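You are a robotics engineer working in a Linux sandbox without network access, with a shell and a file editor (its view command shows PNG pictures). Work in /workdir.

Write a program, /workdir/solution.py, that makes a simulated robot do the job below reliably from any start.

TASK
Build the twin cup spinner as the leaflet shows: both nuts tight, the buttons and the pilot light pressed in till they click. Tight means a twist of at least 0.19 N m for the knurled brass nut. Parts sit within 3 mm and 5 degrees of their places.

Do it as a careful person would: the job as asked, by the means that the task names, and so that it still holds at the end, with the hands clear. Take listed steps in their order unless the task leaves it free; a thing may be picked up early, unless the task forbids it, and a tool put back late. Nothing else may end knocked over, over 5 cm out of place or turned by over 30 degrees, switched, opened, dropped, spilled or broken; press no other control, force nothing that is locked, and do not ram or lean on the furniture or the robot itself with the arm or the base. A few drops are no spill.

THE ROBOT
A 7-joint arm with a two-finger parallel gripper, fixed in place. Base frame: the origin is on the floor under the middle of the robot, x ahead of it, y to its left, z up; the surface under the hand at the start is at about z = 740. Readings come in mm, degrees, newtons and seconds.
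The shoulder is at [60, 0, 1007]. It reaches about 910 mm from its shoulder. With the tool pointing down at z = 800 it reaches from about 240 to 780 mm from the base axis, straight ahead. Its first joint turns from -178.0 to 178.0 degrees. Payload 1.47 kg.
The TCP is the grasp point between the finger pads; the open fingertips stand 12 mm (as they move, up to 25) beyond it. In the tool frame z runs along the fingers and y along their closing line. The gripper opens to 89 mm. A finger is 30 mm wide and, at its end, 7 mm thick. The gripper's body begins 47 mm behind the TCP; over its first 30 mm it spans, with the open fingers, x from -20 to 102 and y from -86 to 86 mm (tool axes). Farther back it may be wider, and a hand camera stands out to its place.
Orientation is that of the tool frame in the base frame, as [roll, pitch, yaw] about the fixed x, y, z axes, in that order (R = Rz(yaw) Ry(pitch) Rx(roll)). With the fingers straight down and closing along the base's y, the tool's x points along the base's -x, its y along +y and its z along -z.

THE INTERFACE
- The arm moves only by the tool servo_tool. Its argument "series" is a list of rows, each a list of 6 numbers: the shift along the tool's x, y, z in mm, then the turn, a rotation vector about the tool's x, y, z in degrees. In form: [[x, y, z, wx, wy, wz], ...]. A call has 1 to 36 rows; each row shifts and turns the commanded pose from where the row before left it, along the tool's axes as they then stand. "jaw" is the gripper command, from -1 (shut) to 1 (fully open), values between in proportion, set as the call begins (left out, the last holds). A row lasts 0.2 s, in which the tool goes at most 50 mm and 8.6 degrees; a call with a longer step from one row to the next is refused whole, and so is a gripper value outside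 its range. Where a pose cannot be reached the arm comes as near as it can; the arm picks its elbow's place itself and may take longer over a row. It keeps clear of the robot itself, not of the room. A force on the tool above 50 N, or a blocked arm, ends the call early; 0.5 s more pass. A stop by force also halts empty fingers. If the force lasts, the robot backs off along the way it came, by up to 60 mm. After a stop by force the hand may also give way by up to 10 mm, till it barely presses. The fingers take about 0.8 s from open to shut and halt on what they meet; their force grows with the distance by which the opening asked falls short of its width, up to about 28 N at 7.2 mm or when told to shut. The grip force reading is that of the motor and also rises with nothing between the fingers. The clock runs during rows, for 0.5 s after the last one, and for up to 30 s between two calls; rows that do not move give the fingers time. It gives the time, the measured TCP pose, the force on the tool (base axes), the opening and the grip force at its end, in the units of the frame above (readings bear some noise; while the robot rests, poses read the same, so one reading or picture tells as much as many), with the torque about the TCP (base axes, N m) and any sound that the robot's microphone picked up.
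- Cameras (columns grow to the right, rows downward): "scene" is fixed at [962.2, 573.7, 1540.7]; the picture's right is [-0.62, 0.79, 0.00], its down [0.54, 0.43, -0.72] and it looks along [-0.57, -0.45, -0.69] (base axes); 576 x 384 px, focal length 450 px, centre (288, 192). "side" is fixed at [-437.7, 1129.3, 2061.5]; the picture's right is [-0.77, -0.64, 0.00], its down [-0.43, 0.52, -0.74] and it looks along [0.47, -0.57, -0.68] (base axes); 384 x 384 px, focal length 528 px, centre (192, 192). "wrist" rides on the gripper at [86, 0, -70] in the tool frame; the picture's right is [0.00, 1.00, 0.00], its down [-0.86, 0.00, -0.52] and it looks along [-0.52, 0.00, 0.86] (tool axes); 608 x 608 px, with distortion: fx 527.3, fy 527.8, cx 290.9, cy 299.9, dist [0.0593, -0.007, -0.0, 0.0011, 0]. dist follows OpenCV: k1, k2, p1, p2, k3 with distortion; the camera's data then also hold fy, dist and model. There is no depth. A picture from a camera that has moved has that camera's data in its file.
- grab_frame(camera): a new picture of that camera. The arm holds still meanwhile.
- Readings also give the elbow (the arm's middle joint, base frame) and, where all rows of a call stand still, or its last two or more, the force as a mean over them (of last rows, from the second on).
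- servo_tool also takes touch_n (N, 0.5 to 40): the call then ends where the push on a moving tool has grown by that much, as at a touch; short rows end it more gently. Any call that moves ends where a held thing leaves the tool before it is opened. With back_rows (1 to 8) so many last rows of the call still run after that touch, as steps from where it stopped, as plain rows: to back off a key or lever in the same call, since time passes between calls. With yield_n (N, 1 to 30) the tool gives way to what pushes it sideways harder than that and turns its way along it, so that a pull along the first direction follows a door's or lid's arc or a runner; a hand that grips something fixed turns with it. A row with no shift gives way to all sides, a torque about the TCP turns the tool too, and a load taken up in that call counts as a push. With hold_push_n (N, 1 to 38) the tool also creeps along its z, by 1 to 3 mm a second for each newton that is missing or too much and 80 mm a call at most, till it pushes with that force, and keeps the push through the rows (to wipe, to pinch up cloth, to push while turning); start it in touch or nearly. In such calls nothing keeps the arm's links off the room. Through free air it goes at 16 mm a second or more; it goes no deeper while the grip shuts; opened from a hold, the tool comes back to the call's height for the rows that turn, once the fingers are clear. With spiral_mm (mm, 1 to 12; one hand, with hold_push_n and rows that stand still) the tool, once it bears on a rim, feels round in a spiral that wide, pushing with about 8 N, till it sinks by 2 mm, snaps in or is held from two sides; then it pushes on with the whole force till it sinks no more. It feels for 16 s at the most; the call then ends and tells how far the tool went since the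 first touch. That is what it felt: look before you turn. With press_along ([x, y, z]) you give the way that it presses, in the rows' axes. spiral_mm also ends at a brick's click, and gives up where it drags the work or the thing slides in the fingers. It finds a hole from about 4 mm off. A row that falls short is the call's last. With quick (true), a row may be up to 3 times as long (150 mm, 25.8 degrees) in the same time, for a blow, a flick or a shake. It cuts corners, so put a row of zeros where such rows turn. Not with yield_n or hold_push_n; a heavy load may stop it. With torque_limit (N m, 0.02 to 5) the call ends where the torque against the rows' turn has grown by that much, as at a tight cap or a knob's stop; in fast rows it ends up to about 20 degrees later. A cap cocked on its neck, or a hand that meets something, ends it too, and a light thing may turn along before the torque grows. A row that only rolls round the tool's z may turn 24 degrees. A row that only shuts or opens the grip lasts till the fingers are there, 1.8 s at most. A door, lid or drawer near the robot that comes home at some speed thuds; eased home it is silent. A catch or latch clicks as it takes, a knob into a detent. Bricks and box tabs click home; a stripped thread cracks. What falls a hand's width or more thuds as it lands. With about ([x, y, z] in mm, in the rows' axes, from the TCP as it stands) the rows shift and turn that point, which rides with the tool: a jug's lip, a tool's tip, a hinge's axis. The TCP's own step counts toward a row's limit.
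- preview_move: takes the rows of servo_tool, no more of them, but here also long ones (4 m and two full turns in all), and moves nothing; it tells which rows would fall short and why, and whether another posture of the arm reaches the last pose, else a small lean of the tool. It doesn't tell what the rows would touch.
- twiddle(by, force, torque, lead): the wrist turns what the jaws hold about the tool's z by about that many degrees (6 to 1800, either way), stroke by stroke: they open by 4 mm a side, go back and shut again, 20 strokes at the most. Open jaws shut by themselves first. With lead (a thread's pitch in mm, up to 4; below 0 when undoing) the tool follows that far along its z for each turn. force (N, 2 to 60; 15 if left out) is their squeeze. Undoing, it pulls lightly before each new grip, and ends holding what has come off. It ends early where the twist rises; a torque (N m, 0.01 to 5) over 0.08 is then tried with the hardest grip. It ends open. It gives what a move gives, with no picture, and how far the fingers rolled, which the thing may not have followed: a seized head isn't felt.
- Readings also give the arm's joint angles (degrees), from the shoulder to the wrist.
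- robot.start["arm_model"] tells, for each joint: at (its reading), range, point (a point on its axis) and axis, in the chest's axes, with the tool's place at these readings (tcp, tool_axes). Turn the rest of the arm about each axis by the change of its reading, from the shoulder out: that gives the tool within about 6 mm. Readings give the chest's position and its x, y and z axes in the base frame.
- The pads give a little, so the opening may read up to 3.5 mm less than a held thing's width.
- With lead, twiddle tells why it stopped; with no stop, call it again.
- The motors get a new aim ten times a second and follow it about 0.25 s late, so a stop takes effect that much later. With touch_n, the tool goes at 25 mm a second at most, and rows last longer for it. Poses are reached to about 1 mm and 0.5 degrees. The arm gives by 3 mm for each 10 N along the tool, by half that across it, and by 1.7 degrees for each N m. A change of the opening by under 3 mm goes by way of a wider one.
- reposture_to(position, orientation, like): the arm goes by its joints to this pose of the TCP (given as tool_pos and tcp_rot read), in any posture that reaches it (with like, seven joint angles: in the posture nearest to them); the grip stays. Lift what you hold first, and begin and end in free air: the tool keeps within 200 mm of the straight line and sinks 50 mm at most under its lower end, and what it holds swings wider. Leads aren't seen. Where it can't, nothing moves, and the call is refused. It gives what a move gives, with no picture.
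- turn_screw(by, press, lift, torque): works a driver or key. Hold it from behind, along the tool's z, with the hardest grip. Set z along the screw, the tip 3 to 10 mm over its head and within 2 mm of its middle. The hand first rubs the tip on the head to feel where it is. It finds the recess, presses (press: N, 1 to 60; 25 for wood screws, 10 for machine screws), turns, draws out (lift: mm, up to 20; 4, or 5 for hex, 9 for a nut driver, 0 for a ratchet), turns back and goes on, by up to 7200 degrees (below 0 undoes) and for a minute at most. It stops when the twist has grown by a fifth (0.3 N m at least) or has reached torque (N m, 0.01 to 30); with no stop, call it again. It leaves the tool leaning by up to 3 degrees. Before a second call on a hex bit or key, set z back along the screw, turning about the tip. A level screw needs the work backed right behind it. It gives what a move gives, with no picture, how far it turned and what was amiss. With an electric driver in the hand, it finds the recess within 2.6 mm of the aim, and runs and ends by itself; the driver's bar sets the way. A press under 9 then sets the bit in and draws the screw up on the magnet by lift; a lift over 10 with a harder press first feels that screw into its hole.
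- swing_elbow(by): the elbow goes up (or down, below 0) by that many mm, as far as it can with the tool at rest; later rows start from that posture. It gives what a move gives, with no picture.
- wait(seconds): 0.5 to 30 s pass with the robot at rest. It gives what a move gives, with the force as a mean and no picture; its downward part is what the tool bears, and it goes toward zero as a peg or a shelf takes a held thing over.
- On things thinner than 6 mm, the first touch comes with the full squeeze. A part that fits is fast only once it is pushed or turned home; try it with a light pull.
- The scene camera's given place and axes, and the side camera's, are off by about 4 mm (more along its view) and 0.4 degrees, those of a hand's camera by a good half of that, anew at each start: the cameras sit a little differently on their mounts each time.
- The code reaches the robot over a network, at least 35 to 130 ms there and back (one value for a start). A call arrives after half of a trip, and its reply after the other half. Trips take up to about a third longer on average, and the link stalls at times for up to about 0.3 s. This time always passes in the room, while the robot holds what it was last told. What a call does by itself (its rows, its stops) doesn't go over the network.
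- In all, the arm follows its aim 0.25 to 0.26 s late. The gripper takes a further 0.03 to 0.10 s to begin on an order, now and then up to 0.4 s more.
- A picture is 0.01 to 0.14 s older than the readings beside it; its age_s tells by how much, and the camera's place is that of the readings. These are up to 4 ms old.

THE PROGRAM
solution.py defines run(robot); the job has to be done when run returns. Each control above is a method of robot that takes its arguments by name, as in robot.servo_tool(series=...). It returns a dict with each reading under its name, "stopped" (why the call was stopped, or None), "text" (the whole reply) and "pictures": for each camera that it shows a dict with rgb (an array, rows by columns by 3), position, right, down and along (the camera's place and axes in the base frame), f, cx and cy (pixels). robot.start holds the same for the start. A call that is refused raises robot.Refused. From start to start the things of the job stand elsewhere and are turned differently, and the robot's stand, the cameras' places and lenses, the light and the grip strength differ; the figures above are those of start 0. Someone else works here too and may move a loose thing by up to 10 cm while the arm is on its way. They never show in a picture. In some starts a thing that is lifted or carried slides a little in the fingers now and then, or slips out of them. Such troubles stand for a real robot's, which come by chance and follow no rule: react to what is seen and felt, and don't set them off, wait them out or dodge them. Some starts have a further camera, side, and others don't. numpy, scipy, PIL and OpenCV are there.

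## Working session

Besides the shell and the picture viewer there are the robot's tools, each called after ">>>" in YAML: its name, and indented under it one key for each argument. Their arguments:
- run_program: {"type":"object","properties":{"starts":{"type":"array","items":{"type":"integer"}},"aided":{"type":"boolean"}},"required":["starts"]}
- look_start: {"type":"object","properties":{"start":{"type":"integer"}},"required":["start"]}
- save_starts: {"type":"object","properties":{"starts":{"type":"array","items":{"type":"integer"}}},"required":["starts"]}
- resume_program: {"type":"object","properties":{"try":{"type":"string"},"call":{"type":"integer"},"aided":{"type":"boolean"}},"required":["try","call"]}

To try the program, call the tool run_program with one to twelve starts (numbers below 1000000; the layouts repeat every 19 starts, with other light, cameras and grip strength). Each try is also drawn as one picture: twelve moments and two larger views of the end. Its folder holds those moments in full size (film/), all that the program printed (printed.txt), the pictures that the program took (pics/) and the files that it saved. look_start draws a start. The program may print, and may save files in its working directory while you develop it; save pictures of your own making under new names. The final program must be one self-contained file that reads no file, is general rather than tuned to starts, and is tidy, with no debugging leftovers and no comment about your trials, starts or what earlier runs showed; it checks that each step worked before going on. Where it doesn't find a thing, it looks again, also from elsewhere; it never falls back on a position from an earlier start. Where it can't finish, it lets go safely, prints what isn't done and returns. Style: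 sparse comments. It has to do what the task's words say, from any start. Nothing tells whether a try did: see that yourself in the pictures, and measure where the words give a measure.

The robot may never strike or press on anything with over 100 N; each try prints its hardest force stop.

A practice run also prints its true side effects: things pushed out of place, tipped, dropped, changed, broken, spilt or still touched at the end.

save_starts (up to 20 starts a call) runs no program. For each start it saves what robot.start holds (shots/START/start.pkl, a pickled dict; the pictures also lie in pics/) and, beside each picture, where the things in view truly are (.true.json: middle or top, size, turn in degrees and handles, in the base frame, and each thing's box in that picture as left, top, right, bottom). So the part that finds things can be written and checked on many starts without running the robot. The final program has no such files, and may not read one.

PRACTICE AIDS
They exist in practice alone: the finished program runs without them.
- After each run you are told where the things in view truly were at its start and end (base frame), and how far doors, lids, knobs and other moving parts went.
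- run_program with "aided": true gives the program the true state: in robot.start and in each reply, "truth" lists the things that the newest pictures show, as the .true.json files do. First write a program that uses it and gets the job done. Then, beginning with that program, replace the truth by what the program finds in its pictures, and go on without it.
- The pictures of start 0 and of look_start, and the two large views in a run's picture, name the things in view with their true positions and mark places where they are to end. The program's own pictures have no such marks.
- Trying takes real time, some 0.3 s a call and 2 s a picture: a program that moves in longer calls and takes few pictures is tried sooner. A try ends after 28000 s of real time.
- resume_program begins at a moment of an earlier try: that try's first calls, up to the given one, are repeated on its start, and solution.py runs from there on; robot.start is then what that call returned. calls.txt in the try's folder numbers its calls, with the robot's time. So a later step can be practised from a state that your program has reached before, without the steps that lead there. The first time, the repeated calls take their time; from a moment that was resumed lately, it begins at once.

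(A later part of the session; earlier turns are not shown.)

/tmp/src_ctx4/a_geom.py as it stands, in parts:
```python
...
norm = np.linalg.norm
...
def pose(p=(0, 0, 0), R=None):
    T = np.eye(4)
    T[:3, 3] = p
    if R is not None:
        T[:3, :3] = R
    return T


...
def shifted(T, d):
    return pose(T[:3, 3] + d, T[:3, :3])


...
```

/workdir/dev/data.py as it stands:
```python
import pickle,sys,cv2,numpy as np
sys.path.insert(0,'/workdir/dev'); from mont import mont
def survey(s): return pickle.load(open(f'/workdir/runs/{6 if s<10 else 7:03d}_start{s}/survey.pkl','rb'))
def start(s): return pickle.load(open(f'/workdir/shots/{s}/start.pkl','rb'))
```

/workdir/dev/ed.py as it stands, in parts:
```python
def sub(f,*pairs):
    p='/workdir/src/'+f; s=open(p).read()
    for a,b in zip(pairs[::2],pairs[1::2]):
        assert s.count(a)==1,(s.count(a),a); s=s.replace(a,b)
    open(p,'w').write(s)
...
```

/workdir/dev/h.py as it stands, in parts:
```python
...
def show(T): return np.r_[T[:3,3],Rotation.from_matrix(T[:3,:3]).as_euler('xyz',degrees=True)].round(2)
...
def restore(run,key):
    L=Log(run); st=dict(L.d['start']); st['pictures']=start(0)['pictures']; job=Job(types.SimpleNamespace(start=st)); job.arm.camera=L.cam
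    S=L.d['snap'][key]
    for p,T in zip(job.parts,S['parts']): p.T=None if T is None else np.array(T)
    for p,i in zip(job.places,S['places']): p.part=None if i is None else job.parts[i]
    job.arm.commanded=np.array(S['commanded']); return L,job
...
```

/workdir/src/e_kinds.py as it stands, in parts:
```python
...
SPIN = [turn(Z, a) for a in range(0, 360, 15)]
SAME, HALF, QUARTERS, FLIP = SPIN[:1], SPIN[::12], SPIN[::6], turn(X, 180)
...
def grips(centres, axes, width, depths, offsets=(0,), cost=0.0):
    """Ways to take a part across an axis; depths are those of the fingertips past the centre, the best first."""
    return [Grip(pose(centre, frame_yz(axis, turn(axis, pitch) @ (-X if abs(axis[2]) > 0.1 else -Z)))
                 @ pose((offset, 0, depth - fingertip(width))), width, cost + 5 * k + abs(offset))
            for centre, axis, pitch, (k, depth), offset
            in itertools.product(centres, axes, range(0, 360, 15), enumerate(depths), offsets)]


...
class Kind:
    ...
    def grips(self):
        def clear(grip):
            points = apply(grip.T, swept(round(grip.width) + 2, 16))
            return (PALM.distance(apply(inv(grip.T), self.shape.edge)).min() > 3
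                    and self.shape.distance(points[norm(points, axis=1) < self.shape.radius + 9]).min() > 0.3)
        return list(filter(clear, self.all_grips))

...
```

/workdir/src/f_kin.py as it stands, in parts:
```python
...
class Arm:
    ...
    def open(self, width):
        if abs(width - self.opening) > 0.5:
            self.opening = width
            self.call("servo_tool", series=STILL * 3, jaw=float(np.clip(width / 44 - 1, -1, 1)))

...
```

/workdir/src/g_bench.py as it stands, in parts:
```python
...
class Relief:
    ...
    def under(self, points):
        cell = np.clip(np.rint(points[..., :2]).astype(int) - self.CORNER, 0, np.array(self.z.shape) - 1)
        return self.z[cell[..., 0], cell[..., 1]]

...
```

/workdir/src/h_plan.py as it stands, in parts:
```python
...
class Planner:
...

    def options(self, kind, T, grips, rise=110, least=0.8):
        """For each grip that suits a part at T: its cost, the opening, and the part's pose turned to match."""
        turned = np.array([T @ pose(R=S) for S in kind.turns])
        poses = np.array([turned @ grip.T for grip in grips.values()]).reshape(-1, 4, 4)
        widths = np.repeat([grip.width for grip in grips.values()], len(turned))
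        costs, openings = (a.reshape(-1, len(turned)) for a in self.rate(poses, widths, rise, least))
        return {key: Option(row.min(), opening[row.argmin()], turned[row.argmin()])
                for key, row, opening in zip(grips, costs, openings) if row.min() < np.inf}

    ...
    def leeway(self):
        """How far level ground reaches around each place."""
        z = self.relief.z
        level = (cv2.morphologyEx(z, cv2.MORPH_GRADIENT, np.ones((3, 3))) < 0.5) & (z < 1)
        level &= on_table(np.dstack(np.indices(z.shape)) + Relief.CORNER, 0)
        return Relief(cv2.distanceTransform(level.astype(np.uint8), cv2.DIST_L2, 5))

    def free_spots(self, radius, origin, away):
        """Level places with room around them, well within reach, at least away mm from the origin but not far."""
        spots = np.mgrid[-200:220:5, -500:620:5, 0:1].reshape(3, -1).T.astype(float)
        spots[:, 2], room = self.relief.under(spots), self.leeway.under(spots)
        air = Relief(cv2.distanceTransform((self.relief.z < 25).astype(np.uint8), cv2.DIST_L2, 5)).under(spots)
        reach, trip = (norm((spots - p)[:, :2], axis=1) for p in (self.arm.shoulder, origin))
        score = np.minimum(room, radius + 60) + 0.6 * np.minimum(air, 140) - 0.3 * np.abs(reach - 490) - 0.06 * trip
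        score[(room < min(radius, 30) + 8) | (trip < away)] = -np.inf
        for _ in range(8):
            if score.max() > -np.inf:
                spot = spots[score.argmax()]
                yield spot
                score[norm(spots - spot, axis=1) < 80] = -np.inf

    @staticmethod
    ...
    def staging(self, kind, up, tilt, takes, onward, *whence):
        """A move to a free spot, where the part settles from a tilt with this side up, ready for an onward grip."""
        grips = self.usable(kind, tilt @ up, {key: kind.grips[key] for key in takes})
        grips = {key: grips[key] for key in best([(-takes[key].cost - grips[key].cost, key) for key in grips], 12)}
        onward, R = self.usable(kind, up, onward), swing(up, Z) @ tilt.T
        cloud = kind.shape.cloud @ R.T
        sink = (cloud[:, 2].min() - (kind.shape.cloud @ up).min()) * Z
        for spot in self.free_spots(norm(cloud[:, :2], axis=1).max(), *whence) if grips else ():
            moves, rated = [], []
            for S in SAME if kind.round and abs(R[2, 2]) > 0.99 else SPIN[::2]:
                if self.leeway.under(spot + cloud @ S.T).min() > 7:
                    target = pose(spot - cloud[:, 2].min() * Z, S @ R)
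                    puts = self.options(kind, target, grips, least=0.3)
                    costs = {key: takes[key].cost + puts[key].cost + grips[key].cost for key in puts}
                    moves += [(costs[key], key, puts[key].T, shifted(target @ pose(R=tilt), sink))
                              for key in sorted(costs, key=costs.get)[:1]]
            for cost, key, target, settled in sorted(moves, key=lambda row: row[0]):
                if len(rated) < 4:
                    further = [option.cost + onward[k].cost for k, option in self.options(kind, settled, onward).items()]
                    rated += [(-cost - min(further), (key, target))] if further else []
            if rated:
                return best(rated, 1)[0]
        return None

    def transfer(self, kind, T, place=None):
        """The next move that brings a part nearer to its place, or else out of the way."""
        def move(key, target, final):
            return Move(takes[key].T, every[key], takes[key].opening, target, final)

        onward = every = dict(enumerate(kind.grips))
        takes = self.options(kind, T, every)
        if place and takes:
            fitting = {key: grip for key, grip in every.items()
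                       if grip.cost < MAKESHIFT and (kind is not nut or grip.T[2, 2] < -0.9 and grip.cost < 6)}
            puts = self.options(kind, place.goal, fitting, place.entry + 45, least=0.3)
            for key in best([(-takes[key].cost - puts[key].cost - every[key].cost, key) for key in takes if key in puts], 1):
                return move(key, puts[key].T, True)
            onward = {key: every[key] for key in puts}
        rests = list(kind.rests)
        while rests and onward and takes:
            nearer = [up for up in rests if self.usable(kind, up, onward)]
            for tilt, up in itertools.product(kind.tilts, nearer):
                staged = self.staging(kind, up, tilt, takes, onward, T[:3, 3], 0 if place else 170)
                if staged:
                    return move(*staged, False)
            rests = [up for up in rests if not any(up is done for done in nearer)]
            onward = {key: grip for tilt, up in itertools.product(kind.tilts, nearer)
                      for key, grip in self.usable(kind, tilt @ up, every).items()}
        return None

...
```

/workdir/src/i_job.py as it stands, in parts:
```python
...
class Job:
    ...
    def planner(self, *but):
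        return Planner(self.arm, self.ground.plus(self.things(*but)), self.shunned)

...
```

```bash
cd /workdir && cat src/f_kin.py dev/h.py dev/t5.py dev/t11.py dev/ed.py build.py
```

```text
# ---------------------------------------------------------------- the arm

STRAIGHT_ELBOW = 23


class Kinematics:
    def __init__(self, start):
        model = start["arm_model"]
        chest = pose(start["chest position"], np.array(start["chest axes"], float).T)
        self.at = np.radians(model["at"])
        self.low, self.high = np.radians(model["range"]).T
        self.points = apply(chest, model["point"])
        self.axes = unit(np.array(model["axis"]) @ chest[:3, :3].T)
        axes = np.array(model["tool_axes"], float)
        self.tool = chest @ pose(model["tcp"], frame_yz(axes[1], axes[2]))

    def forward(self, q):
        """Tool poses, joint points and joint axes for rows of joint angles."""
        n = len(q)
        R, p = np.tile(np.eye(3), (n, 1, 1)), np.zeros((n, 3))
        points, axes = np.zeros((n, 7, 3)), np.zeros((n, 7, 3))
        for j, (point, axis) in enumerate(zip(self.points, self.axes)):
            points[:, j], axes[:, j] = R @ point + p, R @ axis
            K = np.cross(np.eye(3), axis)
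            a = (q[:, j] - self.at[j])[:, None, None]
            R = R @ (np.eye(3) + np.sin(a) * K + (1 - np.cos(a)) * (K @ K))
            p = points[:, j] - R @ point
        T = np.tile(np.eye(4), (n, 1, 1))
        T[:, :3, :3], T[:, :3, 3] = R, p
        return T @ self.tool, points, axes

    def elbow_up(self, goals):
        wrist = goals[:, :3, 3] - 245 * goals[:, :3, 2] - self.points[0]
        q = np.tile(np.radians([0.0, 10, 0, 105, 0, 65, 0]), (len(goals), 1))
        q[:, 0] = np.arctan2(wrist[:, 1], wrist[:, 0])
        D = self.forward(q)[0][:, :3, :3].transpose(0, 2, 1) @ goals[:, :3, :3]
        q[:, 6] = np.arctan2(D[:, 1, 0] - D[:, 0, 1], D[:, 0, 0] + D[:, 1, 1])
        return q

    def solve(self, goals, seed=None, spare=4):
        """Joint angles for tool poses, and which of the poses are reached with some degrees to spare."""
        goals = np.array(goals, float).reshape(-1, 4, 4)
        q = self.elbow_up(goals) if seed is None else np.array(np.broadcast_to(seed, (len(goals), 7)))
        low, high = self.low + np.radians(spare), self.high - np.radians(spare)
        low[3], high[3] = np.radians(STRAIGHT_ELBOW + 2 * spare), self.high[3] - np.radians(spare / 4)
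        ease = np.array([1, 1, 0.35, 1, 1, 1, 1])
        for _ in range(22):
            T, points, axes = self.forward(q)
            miss = np.hstack([(goals[:, :3, 3] - T[:, :3, 3]) / 300,
                              rotvec(goals[:, :3, :3] @ T[:, :3, :3].transpose(0, 2, 1))])
            if np.abs(miss).max() < 5e-4:
                break
            J = np.concatenate([np.cross(axes, T[:, None, :3, 3] - points) / 300, axes], 2) * ease[:, None]
            step = (J @ np.linalg.solve(J.transpose(0, 2, 1) @ J + 1e-3 * np.eye(6), miss[..., None]))[..., 0] * ease
            step *= np.minimum(1, 0.5 / np.maximum(np.abs(step).max(1, keepdims=True), 1e-9))
            q = np.clip(q + step, low, high)
        return q, (np.abs(miss).max(1) < 4e-3) & (np.abs(q[:, 2]) < np.radians(60))

    def strain(self, q):
        """Grows as joints near their limits, the elbow straightens or the arm turns back toward the mast."""
        spare = np.degrees(np.minimum(q - self.low, self.high - q))
        shoulder, _, _, elbow, _, _, roll = np.degrees(q)
        return np.maximum(0, 14 - spare).sum() + max(0, 50 - elbow) / 2 + max(0, shoulder - 90) / 2 + abs(roll) / 25

    def underside(self, q):
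        """Points on the lower side of the forearm and the wrist."""
        T, points, _ = self.forward(q)
        chain = np.concatenate([np.linspace(points[:, 3], points[:, 5], 8, axis=1),
                                np.linspace(points[:, 5], T[:, :3, 3] - 180 * T[:, :3, 2], 3, axis=1)], 1)
        around = 62 * unit([d for d in itertools.product((-1, 0, 1), (-1, 0, 1), (-1, 0)) if any(d)])
        return (chain[:, :, None] + around).reshape(len(q), -1, 3)


STILL = [[0.0] * 6]


class Trouble(Exception):
    """A step went wrong and may be tried anew."""


class Refusal(Trouble):
    """The robot did not take a call."""


def between(a, b, share):
    spin = Rotation.from_rotvec(share * rotvec(b[:3, :3] @ a[:3, :3].T)).as_matrix()
    return pose(a[:3, 3] + share * (b[:3, 3] - a[:3, 3]), spin @ a[:3, :3])


def gap(a, b):
    return norm(b[:3, 3] - a[:3, 3]), np.degrees(norm(rotvec(b[:3, :3] @ a[:3, :3].T)))


def paced(path, step):
    """One pose for each row along a path, easing in and out."""
    lengths = [max(d / step, a / min(8.0, step / 3.5), 1e-6) for d, a in map(gap, path, path[1:])]
    ends, marks = np.r_[0, np.cumsum(lengths)], [0.0]
    while marks[-1] < ends[-1]:
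        marks.append(marks[-1] + min(1, 0.25 + 0.5 * np.sqrt(min(marks[-1], ends[-1] - marks[-1]))))
    places = np.interp(np.array(marks[1:]) * ends[-1] / marks[-1], ends, np.arange(len(path))) - 1e-9
    return [between(path[int(at)], path[int(at) + 1], at % 1) for at in places]


class Arm:
    """The robot, moved by poses of the work frame."""

    def __init__(self, robot):
        self.robot, self.reading = robot, robot.start
        self.kinematics = Kinematics(robot.start)
        self.camera = Camera(robot.start["pictures"]["wrist"], self.measured)
        self.commanded = self.measured
        self.opening = 88.0
        self.heard = ""

    @property
    def measured(self):
        return pose(self.reading["tool_pos"], Rotation.from_euler("xyz", self.reading["tcp_rot"], degrees=True).as_matrix())

    @property
    def tool(self):
        return inv(self.camera.work) @ self.measured

    @property
    def aim(self):
        return inv(self.camera.work) @ self.commanded

    @property
    def shoulder(self):
        return apply(inv(self.camera.work), self.kinematics.points[0])

    @property
    def joints(self):
        return np.radians(self.reading["joint angles"])

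    @property
    def width(self):
        return self.reading["width"]

    @property
    def holding(self):
        return self.width > 1.2

    def solve(self, poses, **options):
        return self.kinematics.solve(self.camera.work @ np.array(poses), **options)

    def underside(self, q):
        return apply(inv(self.camera.work), self.kinematics.underside(q))

    def call(self, control, **arguments):
        try:
            self.reading = getattr(self.robot, control)(**arguments)
        except self.robot.Refused as refusal:
            raise Refusal(f"{control} was refused: {refusal}")
        self.heard += self.reading["text"]
        return self.reading["stopped"]

    def feel(self, control, **arguments):
        """A call in which the robot finds its own way."""
        stopped = self.call(control, **arguments)
        self.commanded = self.measured
        return stopped

    def follow(self, path, step, **options):
        poses = [self.commanded] + [self.camera.work @ T for T in paced([self.aim, *path], step)]
        for first in range(0, len(poses) - 1, 36):
            some = poses[first:first + 37]
            rows = [inv(a) @ b for a, b in zip(some, some[1:])]
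            stopped = self.call("servo_tool", **options,
                                series=[[*D[:3, 3].tolist(), *np.degrees(rotvec(D[:3, :3])).tolist()] for D in rows])
            self.commanded = some[-1]
            if stopped and "as was asked" in stopped:
                way = unit(some[-1][:3, 3] - some[0][:3, 3])
                self.commanded = shifted(some[-1], way * (way @ (self.measured[:3, 3] - some[-1][:3, 3])))
                return True
            if stopped or gap(self.commanded, self.measured)[0] > 15:
                self.commanded = self.measured
                raise Trouble(stopped or "the arm fell short")
        return False

    def move(self, goal, step=20):
        if max(gap(self.aim, goal)) > 0.01:
            self.follow([goal], step)

    def home_in(self, goal, point):
        """Nudges the hand till a point that rides with it stands over its goal; the joints move in small steps."""
        for k in range(8):
            miss = (apply(goal, point) - apply(self.tool, point)) * (1, 1, 0)
            if norm(miss) < 0.25 + 0.03 * k:
                break
            ahead = (apply(self.aim, point) - apply(goal, point)) * (1, 1, 0)
            lean = pose(point, turn(turn(Z, 137 * k) @ X, 0.12 * min(k, 1))) @ pose(-point)
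            self.move(shifted(goal @ lean, 0.6 * (ahead + miss)))

    def touch(self, goal, force, step=1.0):
        """Goes straight toward the goal; tells whether it met something."""
        return self.follow([goal], step, touch_n=force)

    def open(self, width):
        if abs(width - self.opening) > 0.5:
            self.opening = width
            self.call("servo_tool", series=STILL * 3, jaw=float(np.clip(width / 44 - 1, -1, 1)))

    def reposture(self, goal):
        T = self.camera.work @ goal
        self.call("reposture_to", position=T[:3, 3].tolist(), like=np.degrees(self.solve([goal])[0][0]).tolist(),
                  orientation=Rotation.from_matrix(T[:3, :3]).as_euler("xyz", degrees=True).tolist())
        self.commanded = T
        if self.reading["stopped"]:
            self.commanded = self.measured
            raise Trouble(self.reading["stopped"])

    def picture(self):
        self.call("wait", seconds=0.5)
        return View(self.robot.grab_frame(camera="wrist")["pictures"]["wrist"], self.camera, self.measured, self.width)


import time,glob,os
exec(open('/workdir/dev/data.py').read())
for f in sorted(glob.glob('/workdir/src/*.py')): exec(compile(open(f).read(),f,'exec'))
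np.set_printoptions(precision=2,suppress=True,linewidth=160)
def toolpose(r): return pose(r['tool_pos'],Rotation.from_euler('xyz',r['tcp_rot'],degrees=True).as_matrix())
def show(T): return np.r_[T[:3,3],Rotation.from_matrix(T[:3,:3]).as_euler('xyz',degrees=True)].round(2)
def load(s,cal=True):
    st=start(s); d=survey(s); cam=Camera(st['pictures']['wrist'],toolpose(st)); cam.work=d['W']@pose([-10,0,752])
    vs=[View(v['pic'],cam,pose(v['p'],v['R']),88.5) for v in d['views']]
    f=f'/workdir/dev/cal/{s}.pkl'
    if cal and os.path.exists(f): cam.__dict__.update(pickle.load(open(f,'rb')))
    return cam,vs,d
def overlay(items,v,size=450,full=False,pad=12):
    uvs=[v.project(apply(T,sh.outline(apply(inv(T),v.eye),1/v.focal[0])[0])) for sh,T in items]
    uv=np.vstack(uvs); uv=uv[((uv>0)&(uv<607)).all(1)]
    if full or len(uv)<2: c=np.array([304,304.]); h=304
    else: c=(uv.min(0)+uv.max(0))/2; h=(uv.max(0)-uv.min(0)).max()/2+pad
    k=size/2/h
    im=cv2.warpAffine((255*(v.rgb[:,:,::-1]/255)**.75).astype(np.uint8),np.array([[k,0,k*(h-c[0])],[0,k,k*(h-c[1])]]),(size,size),flags=cv2.INTER_CUBIC)
    for u in (uv-c+h)*k: cv2.circle(im,tuple((u*16).astype(int)),14,(255,255,0),-1,cv2.LINE_AA,4)
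    return im
class Log:
    def __init__(s,run):
        s.d=d=pickle.load(open(f'/workdir/runs/{run}/log.pkl','rb')); s.cam=Camera.__new__(Camera); s.cam.__dict__.update(d['cam']); s._v={}
        s.ev=d['ev']
    def v(s,i):
        if i not in s._v:
            e=s.d['views'][i]; s._v[i]=View({**e['pic'],'rgb':cv2.imdecode(e['pic']['rgb'],1)},s.cam,e['hand'],e['width']); s._v[i].id=i
        return s._v[i]
    def find(s,tag=None,kind=None): return [(t,k) for t,k in s.ev if (tag is None or t in tag) and (kind is None or k['kind']==kind)]
    def others(s,k): return FIXTURES+[(globals()[n],T) for n,T in k.get('others',[])]
import types
def restore(run,key):
    L=Log(run); st=dict(L.d['start']); st['pictures']=start(0)['pictures']; job=Job(types.SimpleNamespace(start=st)); job.arm.camera=L.cam
    S=L.d['snap'][key]
    for p,T in zip(job.parts,S['parts']): p.T=None if T is None else np.array(T)
    for p,i in zip(job.places,S['places']): p.part=None if i is None else job.parts[i]
    job.arm.commanded=np.array(S['commanded']); return L,job
def scene(s,i=0):
    cam,vs,d=load(s); job=Job(types.SimpleNamespace(start=start(s))); job.arm.camera=cam
    for p,T in zip(job.parts,pickle.load(open(f'/workdir/dev/cal/parts{s}.pkl','rb'))): p.T=T
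    for place,part in list(zip(job.places,job.parts))[:i]: part.T=place.T; place.part=part
    return job,job.parts[i],job.places[i]
def plan_view(job,x=(-260,300),y=(-480,600),k=.5):
    z=job.planner().relief.z; im=cv2.applyColorMap(np.clip(22*np.sqrt(z+13),0,255).astype(np.uint8),cv2.COLORMAP_TURBO)
    sh=apply(inv(job.arm.camera.work),job.arm.kinematics.points[0])[:2]-Relief.CORNER
    for r in (260,720,840): cv2.circle(im,(int(sh[1]),int(sh[0])),r,(255,255,255),1)
    im=im[x[0]+450:x[1]+450,y[0]+750:y[1]+750][::-1,::-1]
    return cv2.resize(im,None,fx=k,fy=k,interpolation=cv2.INTER_AREA)
# dry run of the whole job with a kinematic robot and perfect sight
exec(open('/workdir/dev/h.py').read())
def LOG(*a,**k): pass
def SHOW(T): return []
def TEXT(T): return 0
BASE=Relief().plus(FIXTURES)
def snap(part):
    k,T=part.kind,part.T
    if k in(pan,post,hood,nut) and T[2,2]<-.5: T=T@pose(R=FLIP)
    up=max((k.rests@k.turns).reshape(-1,3),key=lambda up:T[2,:3]@up)
    if angle(T[:3,:3]@up,Z)<(10 if k.shape.radius<40 else 3):
        T=pose(T[:3,3],swing(T[:3,:3]@up,Z)@T[:3,:3]); r=BASE.room(apply(T,k.shape.cloud))
        if abs(r)<4 or k is nut: T=shifted(T,-r*Z)
    part.T=T
def settle(part):
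    k,T=part.kind,part.T; ups=(k.rests@k.turns).reshape(-1,3)
    if k is pan and T[2,2]**2>.1: ups=[Z,-Z]
    up=max(ups,key=lambda up:T[2,:3]@up)
    T=pose(T[:3,3],swing(T[:3,:3]@up,Z)@T[:3,:3]); part.T=shifted(T,-BASE.room(apply(T,k.shape.cloud))*Z)
fit=lambda shape,T,*a,**k:T
agreement=lambda *a,**k:1.
in_fingers=lambda kind,g,v:(g,1.)
Search.__init__=lambda s,*a:None
Search.settle=lambda s,T:(T,1.,99)
def mock(job):
    job.notes=[]; arm=job.arm; K=arm.kinematics; arm.reading=dict(arm.reading,stopped=None)
    def put(T,q):
        arm.commanded=T; arm.reading.update({'tool_pos':T[:3,3],'tcp_rot':Rotation.from_matrix(T[:3,:3]).as_euler('xyz',degrees=True),'joint angles':np.degrees(q)})
    T=arm.camera.work@pose((-60,0,300),FLIP); put(T,K.solve([T])[0][0])
    def follow(path,step,**o):
        for T in paced([arm.aim,*path],40):
            T=arm.camera.work@T; q,r=K.solve([T],seed=arm.joints,spare=0)
            if gap(K.forward(q)[0][0],T)[0]>3: job.notes.append('SHORT%s'%np.degrees(q[0]).round()); job.odd=True; raise Trouble('short')
            put(T,q[0])
        return False
    def reposture(g): put(arm.camera.work@g,arm.solve([g])[0][0])
    def open_(w): arm.opening=w; arm.reading['width']=w or job.w
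    def feel(c,**k):
        if 'about' in k: job.notes.append('WIND'); job.odd=True
        return 'torque asked for'
    arm.follow,arm.reposture,arm.open,arm.feel,arm.call=follow,reposture,open_,feel,lambda *a,**k:None
    arm.picture=lambda:types.SimpleNamespace(eye=(arm.tool@arm.camera.mount)[:3,3],tool=arm.tool)
    def take(part,m,views):
        job.cur=part; job.w=m.grip.width; job.notes.append('%s(%s w%d+%d c%d lean %d>%d up %d)'%(part.kind.name.split()[-1],'F' if m.final else '%d,%d'%tuple(m.target[:2,3]),m.grip.width,m.opening-m.grip.width,m.grip.cost,angle((m.start@m.grip.T)[:3,2],-Z)+.5,angle((m.target@m.grip.T)[:3,2],-Z)+.5,angle(m.target[:3,2],Z)+.5))
        job.odd|= m.grip.cost>100 or len(job.notes)>2; Job.take(job,part,m,views)
    def set_down(T): Job.set_down(job,T); settle(job.cur)
    def push(part,stroke): job.notes.append('SHOVE'); job.odd=True; job.w=0; Job.push(job,part,stroke)
    def press(part,place): job.w=0; Job.press(job,part,place); return True
    job.take,job.set_down,job.push,job.press=take,set_down,push,press
    job.lower=lambda tool:arm.move(tool) or 0
def solve(job,place,tries=7):
    job.notes.clear(); job.odd=False; t=time.time()
    part=min((p for p in job.loose if p.kind is place.kind),key=lambda p:gap(p.T,place.T)[0]); T=part.T
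    for n in range(tries):
        try: job.build(place)
        except Trouble as e:
            job.notes.append('<%s>'%e); job.odd=True; job.shunned.append(job.latest); job.held=None
            if 'no way to take' in str(e): break
        if place.part: break
    ok=bool(place.part)
    if not ok: part.T=place.T; place.part=part
    return ok,'%s %s %s tilt %d: %s %ds'%('  ' if ok else '**',part.kind.name,T[:3,3].round().astype(int),angle(T[:3,2],Z),' '.join(job.notes),time.time()-t)
def prepared(s,i=0):
    job=scene(s,i)[0]; mock(job); ref=scene(0)[0]
    for p,r in list(zip(job.parts,ref.parts))[i:]:
        if p.T is None or p.kind in (roller,post): p.T=r.T
        snap(p)
    return job
if 't5' in sys.argv[0]:
  for s in map(int,sys.argv[1:]):
    job=prepared(s); print(s)
    for place in job.places:
        ok,txt=solve(job,place)
        if job.odd or not ok: print(txt,flush=True)
# dry runs from random dropped poses
import sys; A=sys.argv[1:]; sys.argv=['x']
exec(open('/workdir/dev/t5.py').read())
from scipy.spatial import ConvexHull
@functools.lru_cache(None)
def com(k):
    c=k.shape.cloud; p=np.random.default_rng(0).uniform(c.min(0),c.max(0),(40000,3)); return p[k.shape.distance(p)<0].mean(0)
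def stable(k,rng):
    c=k.shape.cloud; c=c[ConvexHull(c).vertices]-com(k); up=unit(rng.normal(size=3)); h=lambda u:-(c@u.T).min(0)
    for it in range(150):
        u=unit(up+rng.normal(size=(30,3))*.08*.97**it); u=np.vstack([u,up]); up=u[h(u).argmin()]
    return turn(Z,rng.uniform(0,360))@swing(up,Z)
w=Planner.way
def way(self,goal,load):
    try: return w(self,goal,load)
    except Trouble:
        arm=self.arm; job.notes.append(f'{np.degrees(arm.joints).round().astype(int)}>{np.degrees(arm.solve([goal],spare=1)[0][0]).round().astype(int)}'.replace('  ',' ')); raise
Planner.way=way
for seed in (range(int(A[0]),int(A[1])) if len(A)==2 else map(int,A[1:])):
    rng=np.random.default_rng(seed); s=int(rng.integers(19)); i=int(rng.choice([1,3,4,6,7,9,11,15,17,19]))
    job=prepared(s,i); part,place=job.parts[i],job.places[i]; k=part.kind; rel=job.planner(part).relief; T0=part.T
    for n in range(300):
        T=pose(T0[:3,3]+rng.uniform(0,1)*(place.T-T0)[:3,3]+rng.normal(size=3)*35,stable(k,rng) if n%20==0 else T[:3,:3]); c=apply(T,k.shape.cloud); r=rel.room(c)
        T=shifted(T,-r*Z); c[:,2]-=r; low=c[c[:,2]<c[:,2].min()+1]
        if on_table(T[:3,3],8) and np.mean(low[:,2]-rel.under(low)<7)>.7 and c[:,2].min()<22: break
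    part.T=T; ok,txt=solve(job,place,8); print(seed,'L%d'%s,txt,flush=True)
def sub(f,*pairs):
    p='/workdir/src/'+f; s=open(p).read()
    for a,b in zip(pairs[::2],pairs[1::2]):
        assert s.count(a)==1,(s.count(a),a); s=s.replace(a,b)
    open(p,'w').write(s)
def swap(f,a,b,new):
    """replace from marker a up to (not including) marker b"""
    p='/workdir/src/'+f; s=open(p).read(); i=s.index(a); j=s.index(b,i+1) if b else len(s)
    open(p,'w').write(s[:i]+new+s[j:])
"""build.py final | dev [stop=N] [skip=a,b] [resume=RUN:i]"""
import sys,glob,re,pickle,ast
src=''.join(open(f).read() for f in sorted(glob.glob('/workdir/src/*.py')))
o=dict(a.split('=') for a in sys.argv[2:])
if sys.argv[1]=='final':
    lines=src.split('\n')
    for n in ast.walk(ast.parse(src)):
        if isinstance(n,ast.Expr) and isinstance(n.value,ast.Call) and getattr(n.value.func,'id','')=='LOG':
            for i in range(n.lineno-1,n.end_lineno): lines[i]=None
    src='\n'.join(l for l in lines if l is not None)
else:
    R=None
    if 'resume' in o:
        r,i=o['resume'].split(':'); d=pickle.load(open(glob.glob(f'/workdir/runs/{r}/log.pkl')[0],'rb')); R=d['snap'][int(i)]; R['arm_model']=d['start']['arm_model']; print('resume call',R['call'])
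    src+=f"\n\nSTOP_AT={o.get('stop',99)}\nSKIP=[{o.get('skip','')}]\nRESUME={R!r}\n"+open('/workdir/dev/hook.py').read()
    if 'extra' in o: src+=open(o['extra']).read()
compile(src,'s','exec'); open('/workdir/solution.py','w').write(src); print(len(src.split('\n')),'lines')
```

```bash
cd /workdir && cat src/g_bench.py dev/hook.py dev/lg.py
```

```text
# ---------------------------------------------------------------- the bench

class Relief:
    """Heights over the work frame, one for each square millimetre."""
    CORNER = np.array([-450, -750])

    def __init__(self, z=None):
        self.z = np.full((950, 1600), TABLE, np.float32) if z is None else z

    def plus(self, things):
        z = self.z.copy()
        for shape, T in things:
            cloud = apply(T, shape.cloud)[:, :2] - self.CORNER
            (i, j), (k, l) = np.clip([cloud.min(0) - 4, cloud.max(0) + 5], 0, z.shape).astype(int)
            if k > i and l > j:
                z[i:k, j:l] = np.maximum(z[i:k, j:l], self.top(shape, T.tobytes(), i, j, k, l))
        return Relief(z)

    @staticmethod
    @functools.lru_cache(80)
    def top(shape, T, i, j, k, l):
        back, far = inv(np.frombuffer(T).reshape(4, 4)), 1e5
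        cells = np.mgrid[i:k, j:l, 0:1].reshape(3, -1).T + np.r_[Relief.CORNER, 0.0]
        eye = cells.mean(0) + far * Z
        rays = unit(cells - eye)
        depth = [shape.cast(apply(back, eye), some @ back[:3, :3].T)[0] for some in np.array_split(rays, len(rays) // 20000 + 1)]
        return (far + np.concatenate(depth) * rays[:, 2]).reshape(k - i, l - j).astype(np.float32)

    def grown(self, margin):
        size = 2 * margin + 1
        kernel = cv2.getStructuringElement(cv2.MORPH_ELLIPSE if margin < 7 else cv2.MORPH_RECT, (size, size))
        return Relief(cv2.dilate(self.z, kernel))

    def under(self, points):
        cell = np.clip(np.rint(points[..., :2]).astype(int) - self.CORNER, 0, np.array(self.z.shape) - 1)
        return self.z[cell[..., 0], cell[..., 1]]

    def room(self, points):
        """How far the points could sink before they touch."""
        return (points[..., 2] - self.under(points)).min(-1)


def on_table(p, margin=-12):
    return (np.abs(p[..., 0] - 84) < 316 - margin) & (np.abs(p[..., 1]) < 685 - margin)


def blobs(view, stuff):
    """Middles and areas, in pixels, of the patches of a colour."""
    mask = likeness(stuff, view.smooth[::2, ::2] * view.camera.gain) > 0.5
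    mask = cv2.morphologyEx(mask.astype(np.uint8), cv2.MORPH_OPEN, np.ones((2, 2)))
    found = {}
    for gap in (3, 13) if stuff == "yellow" else (3,):
        _, _, stats, middles = cv2.connectedComponentsWithStats(cv2.morphologyEx(mask, cv2.MORPH_CLOSE, np.ones((gap, gap))))
        found.update({tuple(np.round(2 * m - 1)): 4 * row[4] for m, row in zip(middles[1:], stats[1:]) if row[4] > 8})
    return [(np.array(middle), area) for middle, area in found.items()]


class Search:
    """Looks for parts of one kind in some pictures, among things whose places are known."""

    def __init__(self, kind, views, others):
        self.kind, self.shape, self.views, self.others = kind, kind.shape, views, others
        self.ground = Relief().plus(others)
        self.support = self.ground.plus([(RACKS, np.eye(4))])
        self.found = []

    def landed(self, T, ray):
        """The pose slid along a line of sight till it rests on something."""
        cloud = apply(T, self.shape.cloud[::3])
        first = T[:3, 3] + ray * (TABLE - cloud[:, 2].min()) / ray[2]
        shift = first - T[:3, 3]
        for _ in range(2):
            shift = shift - ray * min(self.ground.room(cloud + shift), 0) / ray[2]
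        return shifted(T, shift)

    def by_colour(self, view, stuff, middle, pixels):
        shape, ray = self.shape, view.rays(middle)[0]
        spot = view.at_height(middle, 5)[0]
        size = pixels * (norm(spot - view.eye) / view.focal[0]) ** 2 * (ray @ view.T[:3, 2]) ** 3
        whole = (shape.stuff[shape.skin_of] == stuff).sum() * (1.6 * shape.pitch) ** 2
        taken = self.others + [(shape, T) for score, T in self.found if score > 0.45]
        if not (on_table(spot) and 0.03 < size / whole < 1.1 and view.shows(view.at_height(middle, 7), taken)[0]):
            return []
        guesses = []
        for R in self.kind.attitudes:
            points, stuffs, area = facing(shape, pose(spot, R), view)
            mark = stuffs == stuff
            if 0.4 < area[mark].sum() / size < 4:
                T = self.landed(pose(2 * spot - np.average(points[mark], 0, area[mark]), R), ray)
                colours = view.colours(view.project(points + T[:3, 3] - spot))
                cover = min(1, area[mark].sum() / size * (norm(spot - view.eye) / norm(T[:3, 3] - view.eye)) ** 2)
                guesses.append((cover * blend([colouring(shape, colours, stuffs, area)]), T))
        return best(guesses, 30)

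    def by_top(self, view, up):
        """Slides the outline of the part's top over the picture, rectified at that height."""
        shape, R = self.shape, swing(up, Z)
        points, tangents = (a @ R.T for a in shape.outline(400 * up, 1 / view.focal[0])[:2])
        level = np.median(points[:, 2])
        points, tangents = (a[np.abs(points[:, 2] - level) < 12] for a in (points, tangents))
        height = level - (shape.cloud @ up).min() - 3
        n = 400 if shape.radius < 45 else 256 if shape.radius < 60 else 200
        step = 1.3 * (view.eye[2] - height) / n
        cells = np.mgrid[0:n, 0:n, 0:1][..., 0].transpose(1, 2, 0) - np.array([n / 2, n / 2, 0])
        plane = view.at_height(view.size / 2, height)[0] + step * cells
        uv = view.project(plane)
        image = cv2.GaussianBlur(view.colours(uv), (0, 0), 0.6)
        slope = cv2.Sobel(image, -1, 0, 1) + 1j * cv2.Sobel(image, -1, 1, 0)
        field = (slope ** 2).sum(2) * ((uv > 2) & (uv < view.size - 3)).all(2)
        spectrum = fft2(field / (np.abs(field) + (0.25 * (image[..., 1] + 40)) ** 2))
        spectrum *= np.exp(-14 * np.add.outer(fftfreq(n) ** 2, fftfreq(n) ** 2)).astype(np.float32)
        same = sum(angle(S @ up, up) < 1 for S in self.kind.turns)
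        count = 1 if same > 4 else int(2.2 * norm(points[:, :2], axis=1).max() / step / same)
        top, yaws = np.zeros((n, n), np.float32), np.zeros((n, n))
        for yaw in np.arange(count) * 360 / same / count:
            template = np.zeros((n, n), np.complex64)
            i, j = np.rint((points @ turn(Z, yaw).T)[:, :2] / step).astype(int).T % n
            template[i, j] = -(tangents @ turn(Z, yaw).T @ (1, 1j, 0)) ** 2
            score = ifft2(spectrum * fft2(template).conj()).real
            yaws[score > top], top = yaw, np.maximum(top, score)
        peaks = np.argwhere((top == cv2.dilate(top, np.ones((15, 15)))) & (top > 0))
        return [pose(plane[i, j] - level * Z, turn(Z, yaws[i, j]) @ R)
                for i, j in best([(top[i, j], (i, j)) for i, j in peaks], 5)]

    def rating(self, T):
        cloud = apply(T, self.shape.cloud)
        if not on_table(T[:3, 3]) or any(norm(T[:3, 3] - at[:3, 3]) < shape.radius + self.shape.radius
                                         and np.mean(shape.distance(apply(inv(at), cloud[::4])) < -1.5) > 0.12
                                         for shape, at in self.others):
            return 0.0
        floating, views = max(0, self.support.room(cloud) - 2), self.facing(T)
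        return agreement(self.shape, T, views, self.others) / (1 + (floating / 12) ** 2) * (1 if views[1:] else 0.75)

    def facing(self, T):
        return [view for view in self.views if view.shows(apply(T, self.shape.edge[::5])).mean() > 0.3]

    def exposed(self, T):
        """Whether a part at T would show well in two of the pictures."""
        return sum(view.shows(apply(T, self.shape.edge[::5]), self.others).mean() > 0.4 for view in self.views) > 1

    def try_out(self, view, guesses, count):
        rough = [(agreement(self.shape, T, [view], self.others, 5), T) for T in guesses if on_table(T[:3, 3])]
        for T in best([guess for guess in rough if guess[0] > 0.15], count):
            T = fit(self.shape, T, [view], (6, 6, 2, 6, 6, 15), (8, 4), self.others)
            T = fit(self.shape, T, self.facing(T) or [view], (4, 4, 5, 10, 10, 10), (9, 5, 3, 2), self.others)
            self.found.append((self.rating(T), T))

    def refined(self, T):
        return fit(self.shape, T, self.views, (6, 6, 6, 15, 15, 15), (14, 8, 4, 2), self.others)

    def settle(self, guess):
        """The best pose near a guess, its rating, and by how much it beats its lookalikes."""
        kind, shape = self.kind, self.shape
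        T = self.refined(guess)
        self.found.append((self.rating(T), T))
        self.run(1)
        T = best([row for row in self.found if gap(row[1], guess)[0] < 20 + shape.radius / 2] or self.found, 1)[0]
        rivals = [self.refined(T @ pose(R=R)) for R in [np.eye(3), *kind.lookalikes]]
        ratings = [self.rating(T) for T in rivals]
        rivals = [(rating, T) for rating, T in zip(ratings, rivals) if rating >= 0.6 * max(ratings)]
        leads = [(min([duel(shape, (T, other), self.views, self.others) for _, other in rivals
                       if kind.apart(other, T)[1] > 12], default=99) + 20 * (rating - max(ratings)), T) for rating, T in rivals]
        lead, T = max(leads, key=lambda row: row[0])
        up = max((kind.rests @ kind.turns).reshape(-1, 3), key=lambda up: T[2, :3] @ up)
        level = pose(T[:3, 3], swing(T[:3, :3] @ up, Z) @ T[:3, :3])
        if gap(level, T)[1] < 1 + 80 / shape.radius:
            T = fit(shape, level, self.views, (2, 2, 2, 0.01, 0.01, 3), (3, 2), self.others)
        return T, self.rating(T), lead

    def distinct(self, least):
        kept = []
        for score, T in sorted(self.found, key=lambda row: -row[0]):
            cloud = apply(T, self.shape.cloud[::3])
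            if score > least and all(np.mean(self.shape.distance(apply(inv(at), cloud)) < 1) < 0.08 for _, at in kept):
                kept.append((score, T))
        return kept

    def run(self, count):
        for stuff in self.kind.marks:
            patches = [(-norm(middle - view.size * (0.5, 0.42)), (view, stuff, middle, pixels))
                       for view in self.views for middle, pixels in blobs(view, stuff)]
            for patch in best(patches, 150):
                if len(self.distinct(0.45)) < count:
                    self.try_out(patch[0], self.by_colour(*patch), 6)
        for up in self.kind.rests if self.kind.flat_top else ():
            if len(self.distinct(0.45)) < count:
                for view in (view for view in self.views if angle(view.T[:3, 2], -Z) < 28):
                    guesses = [self.landed(T, unit(T[:3, 3] - view.eye)) for T in self.by_top(view, up)]
                    self.try_out(view, guesses, 3)
        return self.distinct(0.05)[:count + 1]


def in_fingers(kind, grasp, view):
    """How a part sits in the fingers, where it may have slid, and how well the picture bears that out."""
    shape, tool = kind.shape, view.tool
    firm = fit(shape, tool @ grasp, [view], (1, 0.3, 1, 0.5, 2, 0.5), (12, 6, 3), axes=tool[:3, :3])
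    slides = [tool @ pose((x, 0, z + 15), turn(Y, pitch)) @ pose(-15 * Z) @ grasp
              for x in range(-12, 13, 4) for z in range(-8, 13, 4) for pitch in (-20, -8, 0, 8, 20)]
    slides = [fit(shape, T, [view], (4, 0.3, 4, 0.5, 8, 0.5), (18, 10, 5, 3), axes=tool[:3, :3])
              for T in [firm] + best([(agreement(shape, T, [view], reach=10), T) for T in slides], 6)]
    score, T = max(((agreement(shape, T, [view], reach=3), T) for T in slides), key=lambda row: row[0])
    as_it_was = agreement(shape, firm, [view], reach=3)
    if score > (0.95 if gap(firm, tool @ grasp)[0] > 1.3 else 1.25) * as_it_was:
        return inv(tool) @ kind.nearest(T, firm), score
    return inv(tool) @ firm, as_it_was




# ---- dev hook
import pickle, time, traceback, os
np.set_printoptions(precision=2, suppress=True, linewidth=200)
_EV, _VIEWS, _ST = [], [], dict(n=0, t0=time.time())
def SHOW(T): return np.r_[T[:3, 3], Rotation.from_matrix(T[:3, :3]).as_euler('xyz', degrees=True)].round(1)
def TEXT(r): return ' | '.join(l for l in r['text'].split('\n') if l.split(':')[0] not in ('time', 'tool_pos', 'tcp_rot', 'grasp_force', 'joint angles', 'elbow', 'chest position', 'chest axes'))
_SH = {id(v): k for k, v in list(globals().items()) if isinstance(v, Shape)}
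def LOG(*a, **k):
    if k.pop('skip', 0): return
    if 'views' in k: k['views'] = [v.id for v in k['views']]
    if 'others' in k: k['others'] = [(_SH[id(s)], T) for s, T in k['others']]
    if k: k.setdefault('kind', _ST.get('kind')); _EV.append((a[0], k))
    _ST['out'].write(' '.join([f"[{_ST['n']}|{time.time()-_ST['t0']:.0f}s]"] + [f'{x:.2f}' if isinstance(x, float) else str(np.array(x)) if isinstance(x, tuple) else str(x) for x in a] + [str(k.get('views', ''))]).replace('np.float64', '') + '\n')
_vi = View.__init__
def _vinit(self, picture, camera, hand, width):
    _vi(self, picture, camera, hand, width); self.id = len(_VIEWS)
    _VIEWS.append(dict(pic={**picture, 'rgb': cv2.imencode('.png', picture['rgb'], [cv2.IMWRITE_PNG_COMPRESSION, 1])[1]}, hand=hand, width=width))
View.__init__ = _vinit
class _Proxy:
    def __init__(s, r): s.r = r; s.start = r.start; s.Refused = r.Refused
    def __getattr__(s, n):
        f = getattr(s.r, n)
        def g(**k):
            _ST['n'] += 1; r = f(**k)
            if 'heard' in r['text'] or (r.get('stopped') and 'as was asked' not in r['stopped']): LOG('  !!', n, TEXT(r))
            return r
        return g
_build = Job.build
def _b(self, place):
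    _ST['kind'] = place.kind.name; _ST['job'] = self; i = self.places.index(place)
    LOG('==== place', i, place.kind.name, 'robot time', self.arm.reading['time'], self.arm.reading['joint angles'])
    _ST.setdefault('snap', {}).setdefault(i + 100 * (place.tries - 1), dict(call=_ST['n'], i=i, cam={k: v.tolist() for k, v in self.arm.camera.__dict__.items()}, commanded=self.arm.commanded.tolist(), opening=float(self.arm.opening),
        parts=[None if p.T is None else p.T.tolist() for p in self.parts], places=[self.parts.index(p.part) if p.part in self.parts else None for p in self.places]))
    if i >= STOP_AT: raise SystemExit
    if i in SKIP: place.part = Part(place.kind); place.part.T = place.T; return
    return _build(self, place)
Job.build = _b
_survey = Job.survey
def _s(self):
    _ST['job'] = self
    if not RESUME: return _survey(self)
    for k, v in RESUME['cam'].items(): setattr(self.arm.camera, k, np.array(v, np.float32 if k == 'gain' else float))
    self.arm.commanded = np.array(RESUME['commanded']); self.arm.opening = RESUME['opening']; _ST['n'] = RESUME['call']
    for p, T in zip(self.parts, RESUME['parts']): p.T = None if T is None else np.array(T)
    for p, i in zip(self.places, RESUME['places']): p.part = None if i is None else self.parts[i]
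Job.survey = _s
_run = run
def run(robot):
    _ST['out'] = open('log.txt', 'w', buffering=1); _ST['t0'] = time.time()
    if RESUME and 'arm_model' not in robot.start: robot.start['arm_model'] = RESUME['arm_model']
    if RESUME and not robot.start.get('pictures', {}).get('wrist'): robot.start['pictures'] = dict(wrist=dict(position=[0, 0, 0], down=[0, 1, 0], along=[0, 0, 1]))
    try: _run(_Proxy(robot))
    except SystemExit: pass
    except BaseException: LOG(traceback.format_exc()); print(traceback.format_exc()[-300:])
    job = _ST.get('job')
    pickle.dump(dict(ev=_EV, views=_VIEWS, cam=job.arm.camera.__dict__, snap=_ST.get('snap'), start={k: v for k, v in robot.start.items() if k != 'pictures'}), open('log.pkl', 'wb'))
import sys,re
pat=sys.argv[2] if len(sys.argv)>2 else '.'
n=int(sys.argv[3]) if len(sys.argv)>3 else 170
for l in open(f'/workdir/runs/{sys.argv[1]}/log.txt'):
    if re.search(pat,l):
        l=re.sub(r'joints allow[^|]*\|?|; the commanded pose.*one|ft_force: [^|]*\||ft_torque: [^|]*\|','',l); l=re.sub(r'\s+',' ',l).replace('[ ','[').replace('. ',' ').replace('the tool went since the first touch','went')
        print(l[:n])
```

```bash
cd /workdir && export OMP_NUM_THREADS=1 OPENBLAS_NUM_THREADS=1 && cp -r src /workdir/dev/src_bak_012 && python3 - <<'E'
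exec(open('dev/ed.py').read())
sub('h_plan.py',
'''        score = np.minimum(room, radius + 60) + 0.6 * np.minimum(air, 140) - 0.3 * np.abs(reach - 490) - 0.06 * trip
        score[(room < min(radius, 30) + 8) | (trip < away)] = -np.inf
        for _ in range(8):
            if score.max() > -np.inf:
                spot = spots[score.argmax()]
                yield spot
                score[norm(spots - spot, axis=1) < 80] = -np.inf
''','''        score = (np.minimum(room, radius + 60) + 0.6 * np.minimum(air, 140) - 0.06 * trip
                 - 0.3 * np.abs(reach - 490) - np.maximum(0, reach - 680))
        score[(room < min(radius, 30) + 8) | (trip < away)] = -np.inf
        while score.max() > -np.inf:
            spot = spots[score.argmax()]
            spins = [S for S in turns if self.leeway.under(spot + cloud @ S.T).min() > 7]
            if spins:
                yield spot, spins
            score[norm(spots - spot, axis=1) < (50 if spins else 25)] = -np.inf
''',
'''    def free_spots(self, radius, origin, away):
        """Level places with room around them, well within reach, at least away mm from the origin but not far."""
''','''    def free_spots(self, cloud, turns, origin, away):
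        """Level places well within reach, at least away mm from the origin, and the turns in which a part fits there."""
        radius = norm(cloud[:, :2], axis=1).max()
''',
'''        for spot in self.free_spots(norm(cloud[:, :2], axis=1).max(), *whence) if grips else ():
            moves, rated = [], []
            for S in SAME if kind.round and abs(R[2, 2]) > 0.99 else SPIN[::2]:
                if self.leeway.under(spot + cloud @ S.T).min() > 7:
                    target = pose(spot - cloud[:, 2].min() * Z, S @ R)
                    puts = self.options(kind, target, grips, least=0.3)
                    costs = {key: takes[key].cost + puts[key].cost + grips[key].cost for key in puts}
                    moves += [(costs[key], key, puts[key].T, shifted(target @ pose(R=tilt), sink))
                              for key in sorted(costs, key=costs.get)[:1]]
''','''        turns = SAME if kind.round and abs(R[2, 2]) > 0.99 else SPIN[::2]
        for spot, spins in itertools.islice(self.free_spots(cloud, turns, *whence), 12 if grips else 0):
            moves, rated = [], []
            for S in spins:
                target = pose(spot - cloud[:, 2].min() * Z, S @ R)
                puts = self.options(kind, target, grips, least=0.3)
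                costs = {key: takes[key].cost + puts[key].cost + grips[key].cost for key in puts}
                moves += [(costs[key], key, puts[key].T, shifted(target @ pose(R=tilt), sink))
                          for key in sorted(costs, key=costs.get)[:1]]
''',
'grips, rise=110, least','grips, rise=70, least',
'place.entry + 45','place.entry + 25')
E
cat > dev/t12.py <<'E'
exec(open('/workdir/dev/h.py').read())
L,job=restore('012_start14',4)
part=job.parts[4]; place=job.places[4]
print(show(part.T), job.arm.shoulder)
t=time.time(); m=job.planner(part).transfer(part.kind,part.T,place); print(time.time()-t)
print(m.final, show(m.target), show(m.start@m.grip.T), show(m.target@m.grip.T), m.grip.cost)
part.T=m.target
m=job.planner(part).transfer(part.kind,part.T,place)
print(m.final, show(m.target), show(m.start@m.grip.T), show(m.target@m.grip.T), m.grip.cost)
E
python3 dev/t12.py
```

```text
[ 19.87 233.12  48.26   0.    -0.15  91.81] [-647.57    7.6   255.03]
1.36806321144104
True [  0. 124.  55.   0.   0. -90.] [  19.88  233.     92.47  179.85   -0.   -178.19] [  0.   124.    99.21 180.     0.     0.  ] 0.0
True [  0. 124.  55.   0.   0. -90.] [  0.   124.    99.21 180.     0.     0.  ] [  0.   124.    99.21 180.     0.     0.  ] 0.0
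```

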